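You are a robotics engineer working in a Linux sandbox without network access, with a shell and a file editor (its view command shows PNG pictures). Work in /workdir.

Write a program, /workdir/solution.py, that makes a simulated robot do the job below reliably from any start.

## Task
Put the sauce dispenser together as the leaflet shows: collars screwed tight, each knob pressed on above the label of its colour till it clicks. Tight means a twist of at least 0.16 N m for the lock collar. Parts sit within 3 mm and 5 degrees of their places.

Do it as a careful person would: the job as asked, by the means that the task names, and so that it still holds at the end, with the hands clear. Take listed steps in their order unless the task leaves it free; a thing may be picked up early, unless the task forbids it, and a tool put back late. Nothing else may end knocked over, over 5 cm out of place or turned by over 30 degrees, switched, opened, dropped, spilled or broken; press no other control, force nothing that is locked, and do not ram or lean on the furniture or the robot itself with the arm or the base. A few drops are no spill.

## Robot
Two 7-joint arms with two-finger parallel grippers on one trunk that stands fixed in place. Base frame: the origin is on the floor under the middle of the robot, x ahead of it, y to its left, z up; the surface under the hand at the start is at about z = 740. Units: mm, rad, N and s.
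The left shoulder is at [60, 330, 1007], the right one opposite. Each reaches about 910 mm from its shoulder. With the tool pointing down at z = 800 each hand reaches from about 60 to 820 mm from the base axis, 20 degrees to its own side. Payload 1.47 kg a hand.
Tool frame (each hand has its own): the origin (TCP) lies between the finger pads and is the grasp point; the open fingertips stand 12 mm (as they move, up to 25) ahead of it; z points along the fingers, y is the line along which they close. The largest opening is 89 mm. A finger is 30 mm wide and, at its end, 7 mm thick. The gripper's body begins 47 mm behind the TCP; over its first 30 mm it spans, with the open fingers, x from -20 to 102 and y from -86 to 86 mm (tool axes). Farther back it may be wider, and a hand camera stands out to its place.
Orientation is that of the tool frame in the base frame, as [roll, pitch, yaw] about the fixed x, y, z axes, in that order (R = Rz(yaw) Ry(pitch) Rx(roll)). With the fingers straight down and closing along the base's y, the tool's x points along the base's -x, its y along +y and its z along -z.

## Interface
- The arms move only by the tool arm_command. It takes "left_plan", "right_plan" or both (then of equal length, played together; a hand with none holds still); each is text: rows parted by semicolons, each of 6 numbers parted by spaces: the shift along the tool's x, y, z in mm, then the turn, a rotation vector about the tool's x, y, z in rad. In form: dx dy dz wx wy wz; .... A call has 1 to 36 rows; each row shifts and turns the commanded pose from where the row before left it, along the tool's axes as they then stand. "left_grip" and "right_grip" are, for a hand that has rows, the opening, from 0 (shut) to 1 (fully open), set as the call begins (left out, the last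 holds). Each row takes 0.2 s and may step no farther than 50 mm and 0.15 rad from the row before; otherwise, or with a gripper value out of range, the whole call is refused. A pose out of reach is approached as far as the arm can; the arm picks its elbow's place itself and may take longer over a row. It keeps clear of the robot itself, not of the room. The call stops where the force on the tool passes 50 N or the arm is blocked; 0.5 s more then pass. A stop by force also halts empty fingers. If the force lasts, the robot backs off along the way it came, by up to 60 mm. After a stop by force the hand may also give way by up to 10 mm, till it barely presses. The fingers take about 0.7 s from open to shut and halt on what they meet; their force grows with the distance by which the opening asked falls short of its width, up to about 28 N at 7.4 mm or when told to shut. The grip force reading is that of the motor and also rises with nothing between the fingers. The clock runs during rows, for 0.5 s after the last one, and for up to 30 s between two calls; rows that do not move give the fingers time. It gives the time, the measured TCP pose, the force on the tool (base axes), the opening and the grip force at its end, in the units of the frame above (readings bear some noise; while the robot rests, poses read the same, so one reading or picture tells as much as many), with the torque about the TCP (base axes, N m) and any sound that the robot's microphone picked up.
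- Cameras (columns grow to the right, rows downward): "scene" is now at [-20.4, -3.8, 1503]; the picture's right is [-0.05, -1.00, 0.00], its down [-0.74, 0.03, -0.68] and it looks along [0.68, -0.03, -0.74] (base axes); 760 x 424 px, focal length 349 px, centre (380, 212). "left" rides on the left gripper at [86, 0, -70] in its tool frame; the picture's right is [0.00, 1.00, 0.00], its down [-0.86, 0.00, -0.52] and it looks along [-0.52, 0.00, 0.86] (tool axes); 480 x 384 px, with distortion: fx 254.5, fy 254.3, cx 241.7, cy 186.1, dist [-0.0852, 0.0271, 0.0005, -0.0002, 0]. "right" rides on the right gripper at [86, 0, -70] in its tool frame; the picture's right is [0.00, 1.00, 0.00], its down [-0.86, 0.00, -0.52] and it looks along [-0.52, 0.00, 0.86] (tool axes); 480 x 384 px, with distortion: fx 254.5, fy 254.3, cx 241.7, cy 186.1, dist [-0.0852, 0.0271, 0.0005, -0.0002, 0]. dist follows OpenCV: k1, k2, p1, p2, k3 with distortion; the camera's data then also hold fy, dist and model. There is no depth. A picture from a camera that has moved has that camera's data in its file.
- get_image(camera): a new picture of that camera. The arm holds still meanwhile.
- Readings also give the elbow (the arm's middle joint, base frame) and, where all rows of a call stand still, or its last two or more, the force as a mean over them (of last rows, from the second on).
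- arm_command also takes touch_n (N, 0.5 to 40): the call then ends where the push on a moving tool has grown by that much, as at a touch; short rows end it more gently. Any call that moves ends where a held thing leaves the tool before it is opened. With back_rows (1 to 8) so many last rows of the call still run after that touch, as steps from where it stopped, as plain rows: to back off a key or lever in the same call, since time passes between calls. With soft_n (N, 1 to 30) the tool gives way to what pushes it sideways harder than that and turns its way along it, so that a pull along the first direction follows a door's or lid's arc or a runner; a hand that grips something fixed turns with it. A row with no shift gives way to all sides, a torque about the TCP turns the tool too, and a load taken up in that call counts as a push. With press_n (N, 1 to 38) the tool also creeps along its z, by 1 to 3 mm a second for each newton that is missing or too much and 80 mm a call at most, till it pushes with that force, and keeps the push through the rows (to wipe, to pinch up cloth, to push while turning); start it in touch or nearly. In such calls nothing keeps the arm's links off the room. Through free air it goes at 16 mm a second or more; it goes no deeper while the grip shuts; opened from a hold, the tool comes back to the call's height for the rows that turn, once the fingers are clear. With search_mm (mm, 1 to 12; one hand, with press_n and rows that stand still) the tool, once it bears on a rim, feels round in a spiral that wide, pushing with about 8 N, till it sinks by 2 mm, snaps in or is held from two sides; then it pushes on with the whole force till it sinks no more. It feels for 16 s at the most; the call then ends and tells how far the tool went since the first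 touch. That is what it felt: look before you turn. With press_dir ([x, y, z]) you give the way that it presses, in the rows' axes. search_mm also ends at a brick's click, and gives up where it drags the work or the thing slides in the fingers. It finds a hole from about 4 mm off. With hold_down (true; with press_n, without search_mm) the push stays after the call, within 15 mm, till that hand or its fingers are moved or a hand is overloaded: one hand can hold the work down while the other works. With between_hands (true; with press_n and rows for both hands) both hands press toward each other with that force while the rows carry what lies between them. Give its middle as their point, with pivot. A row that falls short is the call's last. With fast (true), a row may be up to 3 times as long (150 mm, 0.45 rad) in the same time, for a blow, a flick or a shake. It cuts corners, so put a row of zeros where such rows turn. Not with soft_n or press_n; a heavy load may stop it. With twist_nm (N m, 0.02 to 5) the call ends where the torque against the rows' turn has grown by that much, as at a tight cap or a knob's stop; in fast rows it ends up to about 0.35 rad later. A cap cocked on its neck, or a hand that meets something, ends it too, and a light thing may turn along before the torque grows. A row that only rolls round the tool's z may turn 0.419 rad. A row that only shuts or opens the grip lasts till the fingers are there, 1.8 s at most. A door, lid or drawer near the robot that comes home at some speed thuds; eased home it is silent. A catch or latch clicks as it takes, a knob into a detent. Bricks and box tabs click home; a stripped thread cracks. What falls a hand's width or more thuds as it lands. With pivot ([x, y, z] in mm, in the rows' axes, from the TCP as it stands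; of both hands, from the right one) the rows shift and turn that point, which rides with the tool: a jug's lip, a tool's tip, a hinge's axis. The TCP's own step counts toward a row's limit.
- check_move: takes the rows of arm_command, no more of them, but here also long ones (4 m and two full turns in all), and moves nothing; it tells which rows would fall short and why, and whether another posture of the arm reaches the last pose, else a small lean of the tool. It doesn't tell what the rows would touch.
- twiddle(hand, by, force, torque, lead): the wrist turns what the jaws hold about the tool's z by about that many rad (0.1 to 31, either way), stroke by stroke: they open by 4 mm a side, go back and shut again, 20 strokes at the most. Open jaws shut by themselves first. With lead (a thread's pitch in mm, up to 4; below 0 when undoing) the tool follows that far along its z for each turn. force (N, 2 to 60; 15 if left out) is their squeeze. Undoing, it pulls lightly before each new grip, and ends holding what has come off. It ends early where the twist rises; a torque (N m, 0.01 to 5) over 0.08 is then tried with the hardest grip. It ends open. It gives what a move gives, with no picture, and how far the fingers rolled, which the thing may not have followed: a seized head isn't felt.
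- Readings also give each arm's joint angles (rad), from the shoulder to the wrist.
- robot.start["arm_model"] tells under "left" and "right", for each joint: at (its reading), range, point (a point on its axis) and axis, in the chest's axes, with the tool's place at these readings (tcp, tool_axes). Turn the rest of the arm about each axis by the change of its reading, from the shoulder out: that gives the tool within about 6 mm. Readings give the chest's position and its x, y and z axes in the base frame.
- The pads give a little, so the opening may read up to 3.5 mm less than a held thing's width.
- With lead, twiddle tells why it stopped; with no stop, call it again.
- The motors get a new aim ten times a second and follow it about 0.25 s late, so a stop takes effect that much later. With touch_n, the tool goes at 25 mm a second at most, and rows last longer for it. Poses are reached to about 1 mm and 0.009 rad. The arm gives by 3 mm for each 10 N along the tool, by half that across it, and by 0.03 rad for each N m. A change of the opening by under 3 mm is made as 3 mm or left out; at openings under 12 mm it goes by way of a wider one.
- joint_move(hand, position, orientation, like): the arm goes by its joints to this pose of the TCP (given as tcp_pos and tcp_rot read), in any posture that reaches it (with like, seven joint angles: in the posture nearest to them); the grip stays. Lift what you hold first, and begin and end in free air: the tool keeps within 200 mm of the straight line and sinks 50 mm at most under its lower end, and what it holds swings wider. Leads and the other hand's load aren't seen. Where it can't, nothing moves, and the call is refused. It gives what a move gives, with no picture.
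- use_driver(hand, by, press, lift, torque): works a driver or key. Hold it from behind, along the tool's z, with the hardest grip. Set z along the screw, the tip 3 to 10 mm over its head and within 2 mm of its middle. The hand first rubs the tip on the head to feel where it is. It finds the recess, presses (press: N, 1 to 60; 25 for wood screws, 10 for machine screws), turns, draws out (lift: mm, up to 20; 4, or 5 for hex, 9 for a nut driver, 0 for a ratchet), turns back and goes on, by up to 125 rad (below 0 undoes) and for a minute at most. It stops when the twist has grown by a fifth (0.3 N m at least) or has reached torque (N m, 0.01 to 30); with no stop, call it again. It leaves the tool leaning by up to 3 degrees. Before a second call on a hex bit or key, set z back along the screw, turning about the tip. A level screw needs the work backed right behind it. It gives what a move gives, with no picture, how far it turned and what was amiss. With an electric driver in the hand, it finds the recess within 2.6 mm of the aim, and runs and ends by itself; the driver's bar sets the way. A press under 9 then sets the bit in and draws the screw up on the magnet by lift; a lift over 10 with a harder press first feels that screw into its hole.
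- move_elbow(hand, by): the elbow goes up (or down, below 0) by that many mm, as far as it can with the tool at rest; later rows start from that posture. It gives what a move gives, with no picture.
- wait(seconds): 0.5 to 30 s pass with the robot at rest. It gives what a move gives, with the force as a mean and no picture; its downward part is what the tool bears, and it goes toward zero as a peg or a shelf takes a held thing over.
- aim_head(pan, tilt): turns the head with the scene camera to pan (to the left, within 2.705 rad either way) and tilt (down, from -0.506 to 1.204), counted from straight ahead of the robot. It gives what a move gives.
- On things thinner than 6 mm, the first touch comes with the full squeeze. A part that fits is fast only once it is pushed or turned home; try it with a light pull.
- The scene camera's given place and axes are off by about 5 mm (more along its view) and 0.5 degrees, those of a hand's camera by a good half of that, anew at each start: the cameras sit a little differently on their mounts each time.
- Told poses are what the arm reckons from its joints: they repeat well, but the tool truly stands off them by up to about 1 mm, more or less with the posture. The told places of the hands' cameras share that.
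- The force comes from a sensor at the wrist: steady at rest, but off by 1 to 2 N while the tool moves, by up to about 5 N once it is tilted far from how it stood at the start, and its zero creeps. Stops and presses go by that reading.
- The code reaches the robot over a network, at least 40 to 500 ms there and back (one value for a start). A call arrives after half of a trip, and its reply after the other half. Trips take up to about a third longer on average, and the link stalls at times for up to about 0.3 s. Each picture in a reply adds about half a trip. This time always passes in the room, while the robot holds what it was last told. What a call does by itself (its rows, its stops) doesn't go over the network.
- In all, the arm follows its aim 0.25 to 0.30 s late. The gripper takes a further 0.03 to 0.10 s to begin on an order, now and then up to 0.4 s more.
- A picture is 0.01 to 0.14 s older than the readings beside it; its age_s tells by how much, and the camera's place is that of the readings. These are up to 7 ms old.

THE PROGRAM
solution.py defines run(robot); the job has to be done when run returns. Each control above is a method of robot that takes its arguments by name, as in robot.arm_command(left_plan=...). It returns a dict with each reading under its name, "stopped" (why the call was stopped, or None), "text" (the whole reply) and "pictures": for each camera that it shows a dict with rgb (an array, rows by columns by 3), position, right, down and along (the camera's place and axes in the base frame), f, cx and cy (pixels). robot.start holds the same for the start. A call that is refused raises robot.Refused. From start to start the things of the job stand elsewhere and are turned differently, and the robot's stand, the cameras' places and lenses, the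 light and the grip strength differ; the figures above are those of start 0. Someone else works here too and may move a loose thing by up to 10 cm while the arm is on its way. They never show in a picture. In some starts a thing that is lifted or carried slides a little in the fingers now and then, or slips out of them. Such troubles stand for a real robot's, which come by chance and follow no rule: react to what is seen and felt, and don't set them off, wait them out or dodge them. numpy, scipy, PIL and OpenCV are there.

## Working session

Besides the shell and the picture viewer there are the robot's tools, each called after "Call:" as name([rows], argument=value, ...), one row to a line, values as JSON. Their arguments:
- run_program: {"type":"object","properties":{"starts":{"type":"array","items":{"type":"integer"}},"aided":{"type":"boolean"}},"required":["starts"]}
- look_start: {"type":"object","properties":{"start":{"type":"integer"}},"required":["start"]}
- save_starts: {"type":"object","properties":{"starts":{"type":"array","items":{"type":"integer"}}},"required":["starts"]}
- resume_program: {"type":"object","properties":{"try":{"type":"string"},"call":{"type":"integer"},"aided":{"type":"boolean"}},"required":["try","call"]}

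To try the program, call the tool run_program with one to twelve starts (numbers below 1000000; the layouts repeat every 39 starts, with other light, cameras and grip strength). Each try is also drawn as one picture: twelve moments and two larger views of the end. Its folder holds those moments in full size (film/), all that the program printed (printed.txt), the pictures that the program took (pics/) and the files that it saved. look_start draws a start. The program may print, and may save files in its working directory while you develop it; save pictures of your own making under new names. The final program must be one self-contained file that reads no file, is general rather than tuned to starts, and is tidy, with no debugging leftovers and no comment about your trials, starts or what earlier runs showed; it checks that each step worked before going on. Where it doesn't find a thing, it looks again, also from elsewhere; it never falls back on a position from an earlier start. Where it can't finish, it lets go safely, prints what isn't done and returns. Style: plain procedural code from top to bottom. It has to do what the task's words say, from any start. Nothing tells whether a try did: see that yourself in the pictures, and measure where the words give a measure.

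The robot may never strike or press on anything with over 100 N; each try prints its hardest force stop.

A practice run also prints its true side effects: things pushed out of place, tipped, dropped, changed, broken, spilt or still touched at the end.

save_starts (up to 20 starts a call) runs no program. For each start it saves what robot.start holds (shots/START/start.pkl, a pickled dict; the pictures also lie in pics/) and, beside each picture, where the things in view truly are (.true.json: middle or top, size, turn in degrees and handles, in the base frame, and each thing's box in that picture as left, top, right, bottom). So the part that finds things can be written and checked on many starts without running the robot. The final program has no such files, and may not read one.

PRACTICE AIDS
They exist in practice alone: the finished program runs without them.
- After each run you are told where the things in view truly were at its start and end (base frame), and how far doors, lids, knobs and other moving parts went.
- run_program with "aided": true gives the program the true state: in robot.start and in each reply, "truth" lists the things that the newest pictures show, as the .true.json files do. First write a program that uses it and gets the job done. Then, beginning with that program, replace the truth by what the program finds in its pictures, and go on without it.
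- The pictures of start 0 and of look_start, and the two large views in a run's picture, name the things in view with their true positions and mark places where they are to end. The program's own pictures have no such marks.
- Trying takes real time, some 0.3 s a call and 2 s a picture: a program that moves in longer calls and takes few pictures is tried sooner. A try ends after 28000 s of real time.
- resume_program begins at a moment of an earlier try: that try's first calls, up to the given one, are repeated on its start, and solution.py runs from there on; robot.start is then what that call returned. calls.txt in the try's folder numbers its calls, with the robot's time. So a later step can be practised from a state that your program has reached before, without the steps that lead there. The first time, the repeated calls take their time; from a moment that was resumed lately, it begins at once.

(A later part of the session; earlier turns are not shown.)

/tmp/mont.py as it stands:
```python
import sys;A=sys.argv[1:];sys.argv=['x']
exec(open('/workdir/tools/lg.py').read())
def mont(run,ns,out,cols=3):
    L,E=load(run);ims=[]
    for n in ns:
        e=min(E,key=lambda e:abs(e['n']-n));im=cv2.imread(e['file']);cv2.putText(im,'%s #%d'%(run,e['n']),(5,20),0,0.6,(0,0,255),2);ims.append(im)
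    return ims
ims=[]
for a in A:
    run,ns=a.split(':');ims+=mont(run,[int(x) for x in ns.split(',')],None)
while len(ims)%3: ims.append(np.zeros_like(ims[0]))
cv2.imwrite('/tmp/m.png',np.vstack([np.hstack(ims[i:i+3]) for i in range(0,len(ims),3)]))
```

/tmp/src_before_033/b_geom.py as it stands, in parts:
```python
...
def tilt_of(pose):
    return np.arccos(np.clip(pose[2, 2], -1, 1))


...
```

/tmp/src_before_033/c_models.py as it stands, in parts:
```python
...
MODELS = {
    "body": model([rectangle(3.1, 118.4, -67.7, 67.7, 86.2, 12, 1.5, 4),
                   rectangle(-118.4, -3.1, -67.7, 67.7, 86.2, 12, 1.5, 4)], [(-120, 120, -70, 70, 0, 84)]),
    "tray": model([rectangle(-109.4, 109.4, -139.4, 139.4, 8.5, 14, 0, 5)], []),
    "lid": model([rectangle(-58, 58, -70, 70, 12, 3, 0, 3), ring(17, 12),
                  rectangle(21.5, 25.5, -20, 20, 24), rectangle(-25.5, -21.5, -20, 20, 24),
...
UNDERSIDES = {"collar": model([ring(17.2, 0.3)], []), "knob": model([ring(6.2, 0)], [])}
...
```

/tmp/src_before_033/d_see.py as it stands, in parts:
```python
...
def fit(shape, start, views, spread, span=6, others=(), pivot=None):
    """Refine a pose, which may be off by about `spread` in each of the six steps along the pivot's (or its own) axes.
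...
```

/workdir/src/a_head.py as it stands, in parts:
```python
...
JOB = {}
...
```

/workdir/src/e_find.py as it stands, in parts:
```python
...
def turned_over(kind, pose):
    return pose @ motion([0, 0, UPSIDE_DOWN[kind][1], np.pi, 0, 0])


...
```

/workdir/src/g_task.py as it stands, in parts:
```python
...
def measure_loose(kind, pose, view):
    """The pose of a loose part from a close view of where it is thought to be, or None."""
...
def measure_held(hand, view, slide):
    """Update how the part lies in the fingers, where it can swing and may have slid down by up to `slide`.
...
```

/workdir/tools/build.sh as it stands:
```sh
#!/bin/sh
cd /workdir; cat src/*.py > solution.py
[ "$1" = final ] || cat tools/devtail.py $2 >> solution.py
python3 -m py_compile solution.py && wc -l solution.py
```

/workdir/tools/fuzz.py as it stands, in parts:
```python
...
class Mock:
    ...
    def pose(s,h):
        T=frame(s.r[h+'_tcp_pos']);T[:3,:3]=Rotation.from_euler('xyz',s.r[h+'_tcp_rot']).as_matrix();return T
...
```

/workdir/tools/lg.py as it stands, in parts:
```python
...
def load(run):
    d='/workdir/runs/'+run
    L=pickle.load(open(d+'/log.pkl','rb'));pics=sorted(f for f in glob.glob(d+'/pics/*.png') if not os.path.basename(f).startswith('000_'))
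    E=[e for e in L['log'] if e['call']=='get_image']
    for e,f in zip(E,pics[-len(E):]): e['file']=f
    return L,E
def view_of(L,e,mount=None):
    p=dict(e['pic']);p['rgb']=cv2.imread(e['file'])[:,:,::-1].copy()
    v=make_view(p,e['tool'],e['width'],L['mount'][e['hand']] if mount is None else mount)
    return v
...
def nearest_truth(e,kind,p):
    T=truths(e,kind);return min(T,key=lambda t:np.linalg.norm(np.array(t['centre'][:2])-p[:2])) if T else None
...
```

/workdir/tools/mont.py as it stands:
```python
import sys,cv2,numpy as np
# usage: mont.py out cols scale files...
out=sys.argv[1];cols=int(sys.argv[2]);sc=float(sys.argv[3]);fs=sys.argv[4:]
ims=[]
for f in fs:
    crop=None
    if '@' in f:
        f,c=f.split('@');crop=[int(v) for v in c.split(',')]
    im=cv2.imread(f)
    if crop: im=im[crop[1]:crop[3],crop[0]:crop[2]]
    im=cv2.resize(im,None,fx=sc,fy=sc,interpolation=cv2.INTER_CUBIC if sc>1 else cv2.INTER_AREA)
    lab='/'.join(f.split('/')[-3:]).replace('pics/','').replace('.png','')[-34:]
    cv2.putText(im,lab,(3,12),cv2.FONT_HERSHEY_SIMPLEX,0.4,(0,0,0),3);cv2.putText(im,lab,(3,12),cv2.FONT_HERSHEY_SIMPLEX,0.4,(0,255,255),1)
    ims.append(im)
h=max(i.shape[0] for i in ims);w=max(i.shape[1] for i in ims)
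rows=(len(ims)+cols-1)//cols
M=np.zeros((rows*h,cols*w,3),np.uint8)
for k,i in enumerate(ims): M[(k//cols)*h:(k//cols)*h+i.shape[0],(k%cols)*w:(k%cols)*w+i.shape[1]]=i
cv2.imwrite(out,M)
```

```bash
cd /workdir; tools/build.sh final; echo == 155; awk '/DROP right plunger/{f=1} f' runs/033_start155/log.txt | head -24 | cut -c1-190; echo == 151;  awk '/DROP left barrel/{f=1} f' runs/033_start151/log.txt | head -18 | cut -c1-190; echo == 157; grep -n "knob" runs/033_start157/log.txt | cut -c1-170 | grep -v "held knob" | head -50; echo; sed -n 14,44p runs/033_start157/log.txt | cut -c1-170
```

```text
2105 solution.py
== 155
 563.0 #362 DROP right plunger 0.86 [634.5, -59.9, 906.4]
 565.1 #364 TROUBLE in ('insert', 'right', 'plunger') the plunger slipped out of the fingers
 571.7 #369   seen plunger 1 q 0.10 none
 571.7 #369   check_seat right plunger False
 628.3 #392   loose plunger q 0.37 [606.2, -139.6, 749.7] err [0.2, 0.4, -0.3] yaw 0.0 tilt 94.9/95
 628.3 #392   inspect ('right', 'plunger') [[0.1, 0.2, -1.0, 651.9], [0.0, -1.0, -0.2, -128.9], [-1.0, 0.0, -0.1, 753.8], [0.0, 0.0, 0.0, 1.0]] True
 628.3 #392 SEARCHED ('right', 'plunger') True [606.2, -139.6, 749.7] err [0.2, 0.4, -0.3] yaw 0.0 tilt 94.9/95
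 643.0 #395   loose plunger q 0.37 [605.7, -139.4, 749.8] err [-0.3, 0.6, -0.2] yaw 0.0 tilt 94.9/95
 643.0 #395 GRASP right ('right', 'plunger') none
 643.0 #395 GRASP left ('right', 'plunger') none
 643.0 #395 TROUBLE in ('pick_up',) there is no room to grip the plunger
 656.8 #400   seen plunger 1 q 0.10 none
 656.8 #400   check_seat right plunger False
 713.7 #423   loose plunger q 0.37 [605.8, -139.7, 749.7] err [-0.2, 0.3, -0.3] yaw 0.0 tilt 94.9/95
 713.7 #423   inspect ('right', 'plunger') [[0.1, 0.2, -1.0, 652.0], [0.0, -1.0, -0.2, -128.8], [-1.0, 0.0, -0.1, 753.8], [0.0, 0.0, 0.0, 1.0]] True
 713.7 #423 SEARCHED ('right', 'plunger') True [605.8, -139.7, 749.7] err [-0.2, 0.3, -0.3] yaw 0.0 tilt 94.9/95
 728.6 #426   loose plunger q 0.37 [602.7, -138.1, 749.7] err [-3.3, 1.9, -0.3] yaw 0.0 tilt 94.9/95
 728.6 #426 GRASP right ('right', 'plunger') none
 728.6 #426 GRASP left ('right', 'plunger') none
 728.6 #426 TROUBLE in ('pick_up',) there is no room to grip the plunger
 743.2 #431   seen plunger 1 q 0.11 none
 743.2 #431   check_seat right plunger False
 801.9 #454   loose plunger q 0.37 [606.1, -139.5, 749.9] err [0.1, 0.5, -0.1] yaw 0.0 tilt 94.9/95
 801.9 #454   inspect ('right', 'plunger') [[0.1, 0.2, -1.0, 652.1], [0.0, -1.0, -0.2, -128.6], [-1.0, 0.0, -0.1, 753.9], [0.0, 0.0, 0.0, 1.0]] True
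== 151
 216.9 #145 DROP left barrel 0.87 [534.3, -109.1, 863.3]
 218.0 #147 HEARD thud
 219.1 #147 TROUBLE in ('insert', 'left', 'barrel') the barrel slipped out of the fingers
 227.8 #152   seen barrel 1 q 0.32 none
 227.8 #152   check_seat left barrel False
 288.4 #175   loose barrel q 0.62 [432.3, -183.3, 758.6] err [0.3, 0.7, -0.4] yaw -0.4 tilt 87.0/87
 288.4 #175   inspect ('left', 'barrel') [[-0.0, -0.8, -0.6, 464.7], [0.0, -0.6, 0.8, -228.3], [-1.0, -0.0, 0.0, 756.2], [0.0, 0.0, 0.0, 1.0]] True
 288.4 #175 SEARCHED ('left', 'barrel') True [432.3, -183.3, 758.6] err [0.3, 0.7, -0.4] yaw -0.4 tilt 87.0/87
 319.5 #178   loose barrel q 0.63 [431.9, -183.3, 758.5] err [-0.1, 0.7, -0.5] yaw -0.5 tilt 87.0/87
 319.5 #178 GRASP left ('left', 'barrel') none
 319.5 #178 GRASP right ('left', 'barrel') none
 338.3 #183   feel touched z 799.4 F [0.7, 0.2, 0.5] T [-0.03, 0.1, 0.0] w 0.0
 345.4 #185 TROUBLE in ('pick_up',) there is no room to grip the barrel
 357.7 #190   seen barrel 1 q 0.32 none
 357.7 #190   check_seat left barrel False
 407.5 #213   loose barrel q 0.68 [355.3, -80.2, 758.9] err [-0.7, -0.2, -0.1] yaw 0.0 tilt 87.3/87
 407.5 #213   inspect ('left', 'barrel') [[-0.0, -0.8, -0.6, 386.4], [0.0, -0.6, 0.8, -125.6], [-1.0, 0.0, 0.0, 756.8], [0.0, 0.0, 0.0, 1.0]] True
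 407.5 #213 SEARCHED ('left', 'barrel') True [355.3, -80.2, 758.9] err [-0.7, -0.2, -0.1] yaw 0.0 tilt 87.3/87
== 157
213:1043.2 #565 GRASP left ('left', 'knob') [398.17, 265.87, 767.26, -0.19, 0.0, -0.0] tw 0.00 open 53 cost 0
214:1049.4 #568   loose knob q 0.77 [399.0, 265.6, 751.6] err [1.0, -0.4, 0.6] yaw 0.0 tilt 0.0/0
218:1059.9 #574 TROUBLE in ('approach', 'left', 'knob') the knob slipped out of the fingers
219:1100.8 #599   loose knob q 0.67 [777.8, 121.4, 765.3] err [-2.2, -2.6, 8.3] yaw 0.0 tilt 41.5/138
220:1100.8 #599   inspect ('left', 'knob') [[0.8, -0.1, -0.6, 785.1], [-0.1, 0.9, -0.3, 125.3], [0.6, 0.4, 0.7, 756.3], [0.0, 0.0, 0.0, 1.0]] True
221:1100.8 #599 SEARCHED ('left', 'knob') True [777.8, 121.4, 765.3] err [-2.2, -2.6, 8.3] yaw 0.0 tilt 41.5/138
222:1102.9 #602   loose knob q 0.71 [778.1, 121.4, 765.0] err [-1.9, -2.6, 8.0] yaw 0.0 tilt 41.5/138
223:1102.9 #603 GRASP left ('left', 'knob') [763.67, 113.82, 779.44, -2.83, 0.3, -0.44] tw -2.53 open 53 cost 315
224:1113.9 #606 GRASP right ('left', 'knob') [763.6, 115.66, 780.19, 2.73, 0.45, -0.44] tw 2.17 open 53 cost 271
270:1220.9 #682 TROUBLE in ('pass_gate', 'left') the knob does not go in
273:1238.5 #691 GRASP left ('left', 'knob') [419.98, 91.32, 767.25, 0.49, 0.0, 0.0] tw 1.08 open 53 cost 2
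274:1243.7 #694   loose knob q 0.47 [419.6, 88.0, 751.9] err [-2.4, -2.0, -0.1] yaw 0.0 tilt 0.0/180
320:1347.8 #779 TROUBLE in ('pass_gate', 'left') the knob does not go in
323:1364.9 #788 GRASP left ('left', 'knob') [580.51, 210.07, 771.25, -0.23, 0.0, 0.0] tw 0.00 open 53 cost 0
324:1369.2 #791   loose knob q 0.41 [582.1, 209.3, 755.8] err [-1.9, 0.3, 0.8] yaw 0.0 tilt 0.0/180
328:1378.8 #797 TROUBLE in ('approach', 'left', 'knob') the knob slipped out of the fingers
329:1418.8 #822   loose knob q 0.02 none
330:1418.8 #822   inspect ('left', 'knob') [[1.0, 0.0, -0.0, 578.5], [0.0, 1.0, 0.0, 211.7], [0.0, -0.0, 1.0, 752.5], [0.0, 0.0, 0.0, 1.0]] False
331:1457.3 #843   loose knob q 0.02 none
332:1457.3 #843   inspect ('left', 'knob') [[1.0, 0.0, -0.0, 578.5], [0.0, 1.0, 0.0, 211.7], [0.0, -0.0, 1.0, 752.5], [0.0, 0.0, 0.0, 1.0]] False
333:1489.2 #860   loose knob q 0.34 [551.2, 166.2, 755.8] err [2.2, -0.8, 0.8] yaw 0.0 tilt 0.0/180
334:1489.2 #860   inspect ('left', 'knob') [[1.0, -0.0, -0.0, 551.1], [0.0, 1.0, -0.0, 167.3], [0.0, 0.0, 1.0, 744.2], [0.0, 0.0, 0.0, 1.0]] True
335:1489.2 #860 SEARCHED ('left', 'knob') True [550.4, 166.5, 754.7] err [1.4, -0.5, -0.3] yaw 0.0 tilt 180.0/180
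336:1491.5 #863   loose knob q 0.63 [549.9, 166.5, 755.8] err [0.9, -0.5, 0.8] yaw 0.0 tilt 180.0/180
337:1491.5 #864 GRASP left ('left', 'knob') [558.35, 170.16, 774.71, 0.4, -0.2, 0.46] tw 0.71 open 53 cost 25
341:1514.1 #873 TROUBLE in ('set_down', 'left') the knob slipped out of the fingers
342:1562.3 #899   loose knob q 0.81 [390.8, 142.8, 758.9] err [0.8, -0.2, 7.9] yaw 0.0 tilt 0.7/180
343:1562.3 #899   inspect ('left', 'knob') [[1.0, -0.0, -0.0, 390.6], [-0.0, 1.0, -0.0, 143.3], [0.0, 0.0, 1.0, 746.2], [0.0, 0.0, 0.0, 1.0]] True
344:1562.3 #899 SEARCHED ('left', 'knob') True [390.7, 142.9, 751.9] err [0.7, -0.1, 0.9] yaw 0.0 tilt 180.0/180
345:1564.4 #902   loose knob q 0.81 [390.9, 142.4, 752.7] err [0.9, -0.6, 1.7] yaw 0.0 tilt 180.0/180
346:1564.4 #903 GRASP left ('left', 'knob') [395.42, 141.91, 769.22, -0.11, 0.03, 0.3] tw 0.41 open 53 cost 24
350:1606.8 #921   loose knob q 0.35 none
351:1606.8 #921 TROUBLE in ('measure_from_above',) the knob is not where it was
352:1650.3 #946   loose knob q 0.58 [397.8, 445.5, 757.7] err [0.8, 0.5, -0.3] yaw 0.0 tilt 97.4/99
353:1650.3 #946   inspect ('left', 'knob') [[0.0, -0.7, -0.7, 406.5], [-0.2, -0.7, 0.7, 437.6], [-1.0, 0.1, -0.2, 759.1], [0.0, 0.0, 0.0, 1.0]] True
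354:1650.3 #946 SEARCHED ('left', 'knob') True [397.8, 445.5, 757.7] err [0.8, 0.5, -0.3] yaw 0.0 tilt 97.4/99
355:1652.4 #949   loose knob q 0.59 [398.0, 445.5, 757.8] err [1.0, 0.5, -0.2] yaw 0.0 tilt 97.4/99
356:1652.4 #950 GRASP left ('left', 'knob') [399.35, 444.04, 773.29, -0.8, 0.0, -0.0] tw -1.12 open 53 cost 102
360:1683.7 #967   loose knob q 0.61 [448.9, 447.5, 756.4] err [0.9, 0.5, -0.6] yaw 0.0 tilt 97.4/99
361:1683.7 #968 GRASP left ('left', 'knob') [432.62, 442.63, 766.25, 0.29, 0.32, -1.05] tw -0.00 open 53 cost 50
365:1716.5 #983 GRASP left ('left', 'knob') [420.12, 430.36, 767.25, 0.27, 0.0, 0.0] tw 0.00 open 53 cost 0
366:1720.1 #986   loose knob q 0.78 [421.4, 431.6, 751.6] err [0.4, 0.6, 0.6] yaw 0.0 tilt 0.0/0
374:1756.8 #1007 DONE left knob
375:1761.6 #1010 GRASP right ('right', 'knob') [541.91, -277.52, 771.28, -0.43, -0.0, 0.0] tw -0.54 open 53 cost 1
376:1765.2 #1013   loose knob q 0.75 [541.7, -277.7, 756.0] err [0.7, 0.3, 1.0] yaw 0.0 tilt 0.0/0
380:1775.8 #1019 TROUBLE in ('approach', 'right', 'knob') the knob slipped out of the fingers
381:1813.3 #1044   loose knob q 0.88 [620.6, -106.6, 751.6] err [0.6, 1.4, 0.6] yaw 0.0 tilt 0.0/0
382:1813.3 #1044   inspect ('right', 'knob') [[1.0, 0.0, -0.0, 621.2], [-0.0, 1.0, -0.0, -106.4], [0.0, 0.0, 1.0, 740.7], [0.0, 0.0, 0.0, 1.0]] True
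383:1813.3 #1044 SEARCHED ('right', 'knob') True [620.6, -106.6, 751.6] err [0.6, 1.4, 0.6] yaw 0.0 tilt 0.0/0
384:1813.3 #1045 GRASP right ('right', 'knob') [620.62, -106.61, 767.38, -0.88, 0.0, -0.0] tw -1.26 open 53 cost 2

  90.8 #53   seated lid q 0.80 [579.2, 5.2, 821.6] err [0.7, -0.7, 0.1] yaw 0.0 tilt 0.1/0
  90.8 #53   check_seat left lid True
  90.8 #53 DONE left lid
  99.7 #58   body q 0.68 err [1.1, 1.2, -0.6] yaw -0.4 tilt 0.0/0
  99.7 #59 GRASP right ('right', 'lid') [618.14, -327.71, 794.39, 0.0, 0.0, -0.0] tw -0.00 open 29 cost 0
 104.1 #62   loose lid q 0.80 [676.4, -327.5, 776.3] err [1.4, 0.5, -0.7] yaw 0.1 tilt 0.0/0
 108.9 #64   feel free z 794.8 F [0.0, -0.4, 0.1] T [0.05, 0.0, -0.01] w 28.8
 112.1 #68 STOP stopped in row 7 (right hand): the held thing left the tool; the commanded pose is now the measured one
 114.4 #68 TROUBLE in ('approach', 'right', 'lid') the lid slipped out of the fingers
 157.5 #93   loose lid q 0.76 [599.6, -337.9, 787.8] err [1.6, 1.2, -0.3] yaw -0.4 tilt 12.1/13
 157.5 #93   inspect ('right', 'lid') [[-0.0, 1.0, -0.0, 600.0], [-1.0, -0.0, -0.2, -330.9], [-0.2, 0.0, 1.0, 756.6], [0.0, 0.0, 0.0, 1.0]] True
 157.5 #93 SEARCHED ('right', 'lid') True [599.6, -337.9, 787.8] err [1.6, 1.2, -0.3] yaw -0.4 tilt 12.1/13
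 163.3 #96   body q 0.68 err [1.5, 0.7, -1.0] yaw -0.3 tilt 0.0/0
 170.1 #99   loose lid q 0.80 [598.8, -337.7, 787.8] err [0.8, 1.4, -0.3] yaw -0.4 tilt 12.1/13
 170.1 #100 GRASP right ('right', 'lid') [531.38, -340.51, 802.89, -0.07, 0.19, -0.56] tw -0.05 open 21 cost 48
 179.8 #104   feel touched z 846.3 F [1.2, -0.8, 0.8] T [0.08, 0.2, 0.11] w 20.9
 182.0 #106 TROUBLE in ('pick_up',) the hand met something on its way to the lid
 189.3 #111   body q 0.69 err [0.9, 1.2, -1.2] yaw -0.4 tilt 0.0/0
 196.2 #114   loose lid q 0.79 [600.0, -336.3, 788.0] err [1.1, 0.2, -0.1] yaw -0.1 tilt 12.1/13
 196.2 #115 GRASP right ('right', 'lid') [537.98, -337.76, 805.27, -0.06, 0.2, -0.22] tw -0.04 open 21 cost 100
 205.2 #119   feel touched z 845.4 F [0.1, -0.4, 0.3] T [0.04, 0.02, 0.02] w 21.1
 207.3 #121 TROUBLE in ('pick_up',) the jaws did not close on the lid
 274.6 #146   loose lid q 0.44 none
 274.6 #146   inspect ('right', 'lid') [[-0.8, 0.6, -0.1, 579.7], [-0.6, -0.8, -0.1, 8.0], [-0.1, -0.0, 1.0, 820.1], [0.0, 0.0, 0.0, 1.0]] False
 309.5 #149   loose lid q 0.76 [600.1, -336.0, 787.9] err [1.1, 0.5, -0.2] yaw -0.2 tilt 12.4/13
 309.5 #149   inspect ('right', 'lid') [[-0.0, 1.0, -0.0, 601.0], [-1.0, -0.0, -0.2, -329.0], [-0.2, 0.0, 1.0, 757.2], [0.0, 0.0, 0.0, 1.0]] True
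 309.5 #149 SEARCHED ('right', 'lid') True [600.1, -336.0, 787.9] err [1.1, 0.5, -0.2] yaw -0.2 tilt 12.4/13
 344.4 #152   body q 0.68 err [1.1, 1.4, -0.9] yaw -0.4 tilt 0.0/0
 351.2 #155   loose lid q 0.80 [600.0, -335.5, 787.7] err [1.0, 1.0, -0.4] yaw -0.0 tilt 12.4/13
 351.2 #156 GRASP right ('right', 'lid') [537.96, -337.08, 804.94, -0.06, 0.21, -0.22] tw -0.04 open 21 cost 178
 360.2 #160   feel touched z 845.5 F [0.3, -0.7, 0.5] T [0.08, 0.05, 0.02] w 20.9
```

```bash
cd /workdir; sed -n 225,236p runs/033_start157/log.txt | cut -c1-170; sed -n 270,282p runs/033_start157/log.txt | cut -c1-170; sed -n 44,56p runs/033_start157/log.txt | cut -c1-170; python3 /tmp/mont.py 033_start157:599,617,694,700,99,102,155,860,921
```

```text
1127.8 #611   feel free z 779.5 F [-0.8, -0.3, -0.3] T [0.06, -0.14, -0.01] w 52.8
1139.4 #616   held knob q 0.75 err [0.1, 0.1, 7.5] yaw 0.0 tilt 0.3/180
1139.4 #616   seated plunger q 0.63 [579.5, 5.5, 828.1] err [-1.0, 0.2, 1.6] yaw 0.0 tilt 0.7/0
1143.1 #618   feel touched foot [581.2, 4.7, 929.2] F [-0.2, -0.5, 0.3] T [0.05, -0.08, 0.01] w 35.5
1144.3 #620   held knob q 0.34 err [-2.0, 2.1, -0.6] yaw 0.0 tilt 0.4/179
1144.3 #620   seated plunger q 0.62 [579.7, 5.7, 828.2] err [-0.9, 0.2, 1.7] yaw 0.0 tilt 0.7/0
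1148.5 #622   feel touched foot [580.7, 4.4, 921.6] F [-0.5, -0.2, 0.4] T [0.03, -0.08, 0.01] w 35.5
1149.7 #624   held knob q 0.34 err [-2.7, 1.7, -0.4] yaw 0.0 tilt 0.4/179
1149.7 #624   seated plunger q 0.64 [579.9, 5.9, 828.4] err [-0.9, 0.3, 1.8] yaw 0.0 tilt 0.8/0
1154.0 #626   feel touched foot [580.1, 5.0, 921.7] F [-0.2, -0.4, -0.2] T [0.04, -0.05, 0.01] w 35.5
1155.2 #628   held knob q 0.34 err [-2.3, 1.6, -0.7] yaw 0.0 tilt 0.3/179
1155.2 #628   seated plunger q 0.64 [580.0, 6.0, 828.5] err [-0.8, 0.4, 2.0] yaw 0.0 tilt 0.8/0
1220.9 #682 TROUBLE in ('pass_gate', 'left') the knob does not go in
1220.9 #683 SETDOWN left [424.15, 86.8, 781.63, -0.59, -0.11, -0.16] (0.0, 0.0)
1231.3 #686   feel touched foot [420.0, 91.4, 740.1] F [-0.3, 0.6, 0.0] T [-0.08, -0.06, 0.0] w 35.5
1238.5 #691 GRASP left ('left', 'knob') [419.98, 91.32, 767.25, 0.49, 0.0, 0.0] tw 1.08 open 53 cost 2
1243.7 #694   loose knob q 0.47 [419.6, 88.0, 751.9] err [-2.4, -2.0, -0.1] yaw 0.0 tilt 0.0/180
1247.7 #696   feel free z 767.9 F [-0.4, 0.1, -0.3] T [-0.02, -0.08, 0.0] w 52.8
1255.7 #701   held knob q 0.33 err [-0.6, 0.2, 6.0] yaw 0.0 tilt 0.8/178
1255.7 #701   seated plunger q 0.69 [580.2, 6.2, 828.6] err [-0.6, 0.5, 2.1] yaw 0.0 tilt 0.8/0
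1262.7 #706   feel touched foot [580.8, 5.0, 928.3] F [-0.1, 0.3, 0.7] T [-0.08, -0.05, 0.0] w 35.5
1263.8 #708   held knob q 0.54 err [-3.9, 2.7, 0.1] yaw 0.0 tilt 2.8/178
1263.8 #708   seated plunger q 0.68 [580.4, 6.5, 828.7] err [-0.6, 0.6, 2.2] yaw 0.0 tilt 1.0/0
1267.8 #710   feel touched foot [580.5, 4.2, 922.4] F [0.2, 0.7, 0.2] T [-0.08, 0.02, 0.0] w 35.5
1269.0 #712   held knob q 0.57 err [-4.2, 3.8, -0.8] yaw 0.0 tilt 0.8/176
 360.2 #160   feel touched z 845.5 F [0.3, -0.7, 0.5] T [0.08, 0.05, 0.02] w 20.9
 362.4 #162 TROUBLE in ('pick_up',) the hand met something on its way to the lid
 369.6 #167   body q 0.69 err [1.2, 1.0, -1.1] yaw -0.5 tilt 0.0/0
 376.4 #170   loose lid q 0.78 [600.1, -335.4, 788.1] err [1.1, 0.3, 0.0] yaw 0.3 tilt 12.4/13
 376.4 #171 GRASP right ('right', 'lid') [532.55, -335.47, 803.16, -0.11, 0.17, -0.57] tw -0.10 open 29 cost 237
 376.4 #171 GRASP left ('right', 'lid') none
 387.6 #175   feel free z 803.1 F [1.3, -1.0, 0.8] T [0.1, 0.22, 0.11] w 29.3
 397.3 #180   held lid q 0.74 err [-0.1, 0.8, -0.8] yaw -0.3 tilt 0.7/1
 399.7 #183   held lid q 0.71 err [-0.3, 0.9, -1.0] yaw 0.2 tilt 0.4/1
 399.7 #183   seated body q 0.90 [533.4, -28.8, 739.3] err [1.4, 1.2, -0.7] yaw -0.5 tilt 0.0/0
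 406.1 #187   feel free foot [485.1, -66.1, 821.9] F [3.0, -0.8, -2.0] T [0.17, 0.42, -0.15] w 12.0
 407.6 #188   feel touched foot [485.7, -66.0, 821.1] F [2.9, -0.8, -1.3] T [0.14, 0.36, -0.17] w 12.0
 416.5 #193   seen lid 1 q 0.74 [486.8, -65.1, 821.2] err [1.0, 1.0, -0.4] yaw -0.5 tilt 0.4/0
```

View /tmp/m.png

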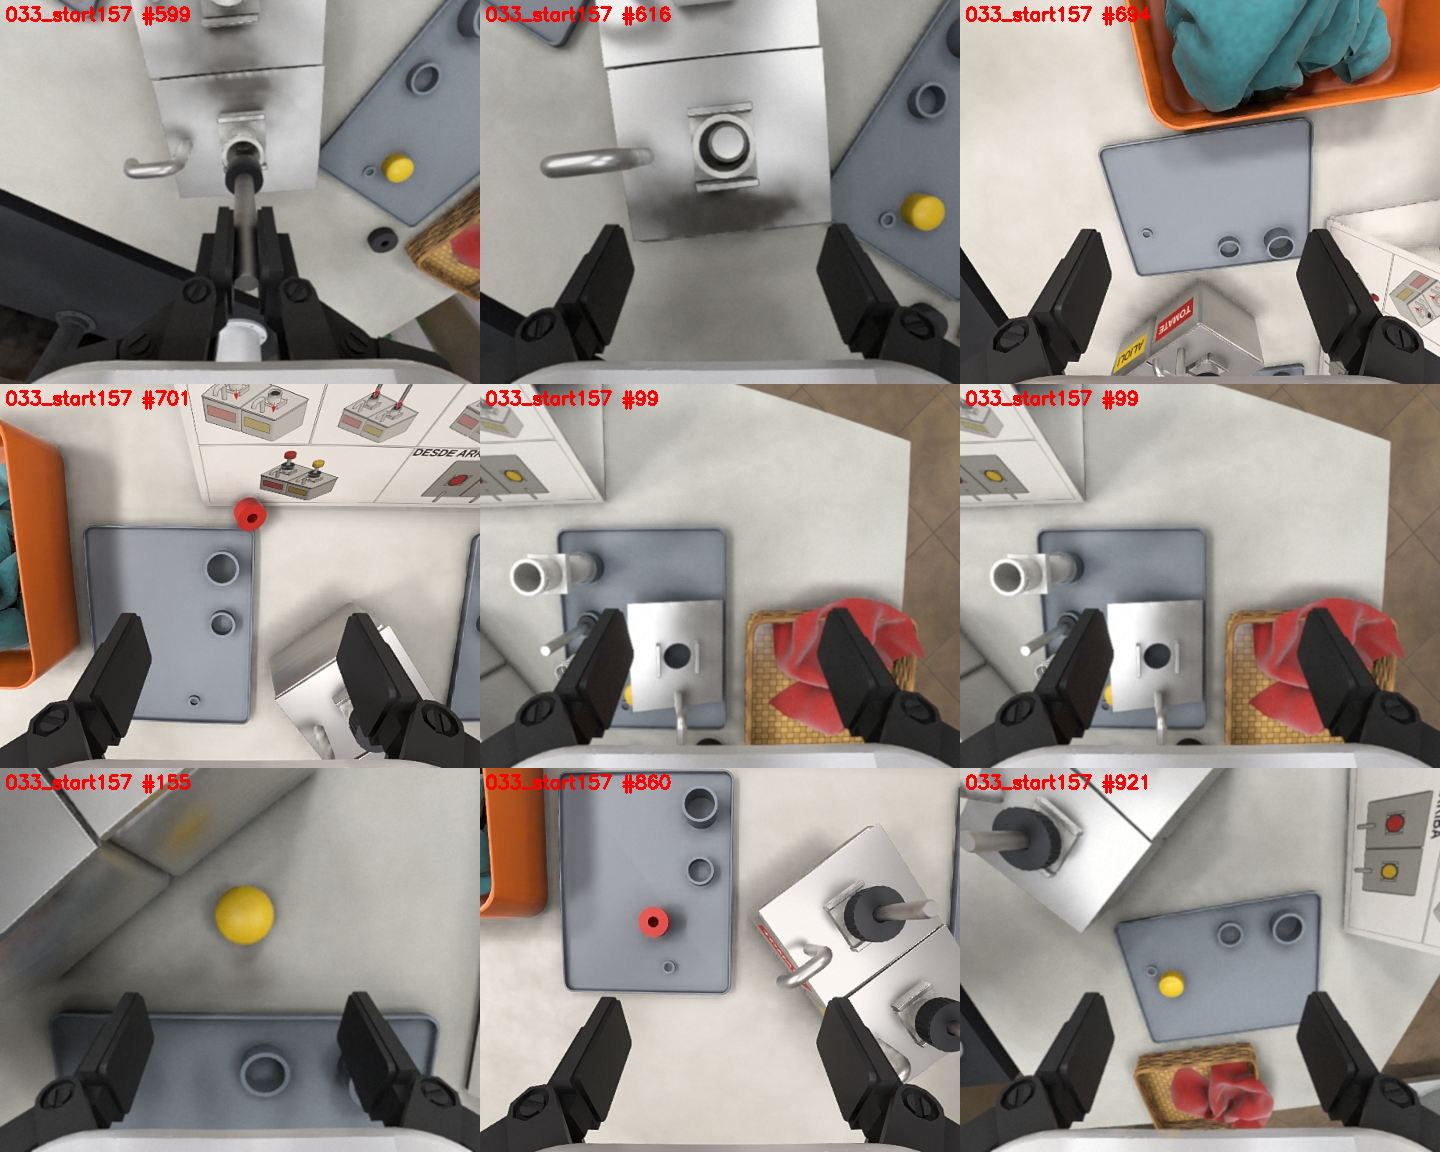

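```bash
cd /workdir; ls runs/033_start157/pics | sort -n | tail -3; sed -i "s|pics=sorted(f for f in glob.glob(d+'/pics/\*.png') if not os.path.basename(f).startswith('000_'))|pics=sorted((f for f in glob.glob(d+'/pics/*.png') if not os.path.basename(f).startswith('000_')),key=lambda f:int(os.path.basename(f).split('_')[0]))|" tools/lg.py; python3 /tmp/mont.py 033_start157:599,616,694,701,99,620,791,860,921
```

```text
1111_right.png
1119_right.json
1119_right.png
```

View /tmp/m.png

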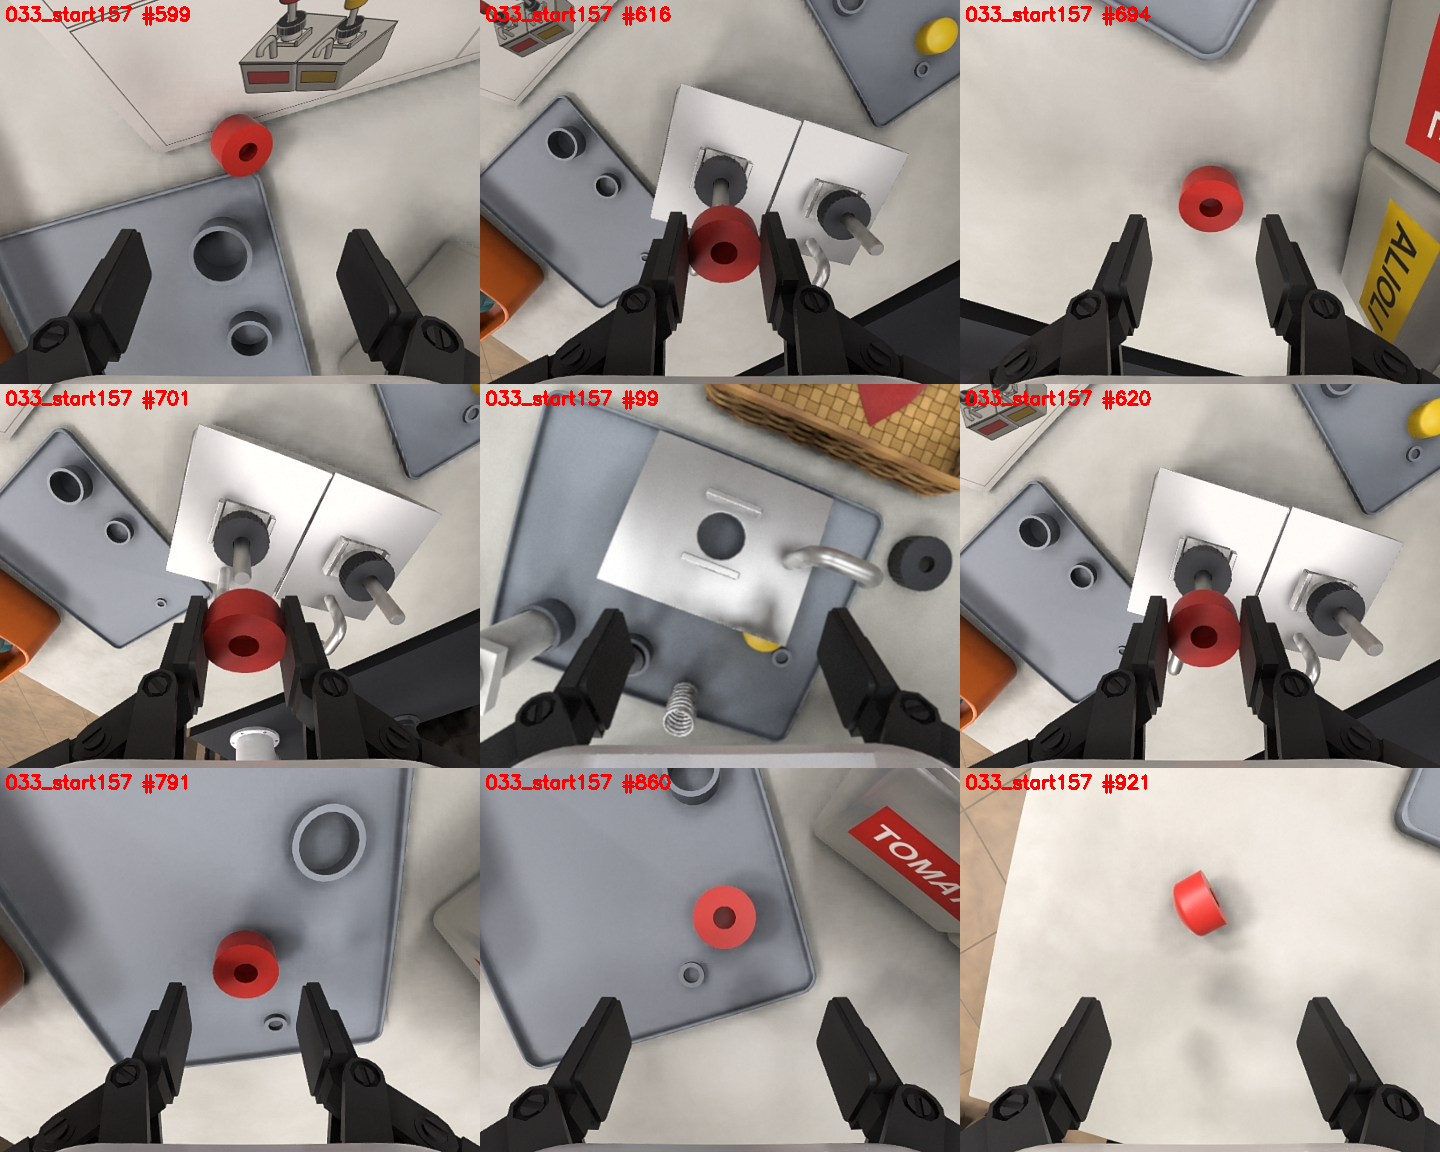

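```bash
cd /workdir; cat > /tmp/t8.py <<'EOF'
import sys;PART=int(sys.argv[1]);sys.argv=['x'];exec(open('tools/lg.py').read())
def scores(kind,pose,view):
    t0=turned_over(kind,pose)
    old=fit(UNDERSIDES[kind],t0,[view],[1,1,.3,0,0,0],span=3)[1]
    t=fit(MODELS[kind],t0,[view],[2,2,4,.03,.03,0],span=12)[0]
    new=fit(UNDERSIDES[kind],t,[view],[1,1,.3,0,0,0],span=3)[1]
    wide=fit(UNDERSIDES[kind],t0,[view],[1,1,4,0,0,0],span=10)[1]
    return old,new,wide
def main():
  R=[]
  runs=[os.path.basename(d) for d in sorted(glob.glob('runs/0[23]*_start*')) if int(os.path.basename(d)[:3]) in(28,29,31,32,33) and os.path.exists(d+'/log.pkl')]
  for run in runs[PART::2]:
    L,E=load(run)
    for e in E:
        st=e['stage']
        if not st or st[0][0]!='install' or st[0][2] not in('collar','knob'): continue
        key=st[0][1:];kind=key[1];last=st[-1][0]
        if last=='approach' and e['held']:
            view=view_of(L,e);JOB['held']={e['hand']:dict(e['held'])};measure_held(e['hand'],view,10);pose=e['tool']@JOB['held'][e['hand']]['pose']
        elif last in('pick_up','measure_from_above') and key in e['things']:
            view=view_of(L,e);pose=measure_loose(kind,e['things'][key],view)
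            if pose is None: continue
        else: continue
        if tilt_of(pose)>1: continue
        t=nearest_truth(e,kind,pose[:3,3])
        if t is None or np.linalg.norm(np.array(t['centre'][:2])-pose[:2,3])>25: continue
        R.append((kind,last,t['tilt']>100,run,e['n'],t['tilt'])+scores(kind,pose,view))
  pickle.dump(R,open('/tmp/under%d.pkl'%PART,'wb'))
main()
EOF
python3 /tmp/t8.py 0 & python3 /tmp/t8.py 1; wait; python3 - <<'EOF'
import pickle,numpy as np
R=sum((pickle.load(open('/tmp/under%d.pkl'%i,'rb')) for i in(0,1)),[])
for kind in('collar','knob'):
    for last in('approach','pick_up','measure_from_above'):
        up=[r for r in R if r[:3]==(kind,last,False)]
        if up: print(kind,last,len(up),'upright top3',[np.sort([r[i] for r in up])[-3:].round(2).tolist() for i in(6,7,8)])
        for r in R:
            if r[:3]==(kind,last,True): print('    down',r[3:6],np.round(r[6:],2))
EOF
```

```text
collar approach 90 upright top3 [[0.12, 0.13, 0.14], [0.12, 0.13, 0.15], [0.33, 0.35, 0.36]]
    down ('029_start123', 486, 157) [0.17 0.17 0.28]
    down ('029_start123', 795, 179) [0.73 0.72 0.73]
collar pick_up 107 upright top3 [[0.09, 0.1, 0.1], [0.1, 0.11, 0.11], [0.29, 0.3, 0.3]]
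    down ('029_start123', 788, 180) [0.7  0.7  0.73]
collar measure_from_above 1 upright top3 [[0.06], [0.06], [0.25]]
    down ('029_start123', 476, 151) [0.32 0.32 0.35]
knob approach 91 upright top3 [[0.22, 0.24, 0.25], [0.22, 0.22, 0.22], [0.27, 0.29, 0.29]]
    down ('033_start157', 616, 180) [0.05 0.82 0.87]
    down ('033_start157', 701, 178) [0.05 0.78 0.73]
knob pick_up 101 upright top3 [[0.25, 0.26, 0.28], [0.2, 0.21, 0.23], [0.28, 0.31, 0.32]]
    down ('033_start157', 694, 180) [0.74 0.87 0.69]
    down ('033_start157', 791, 180) [0.71 0.87 0.68]
knob measure_from_above 2 upright top3 [[0.06, 0.15], [0.05, 0.15], [0.09, 0.15]]
    down ('033_start157', 602, 138) [0.06 0.91 0.93]
```

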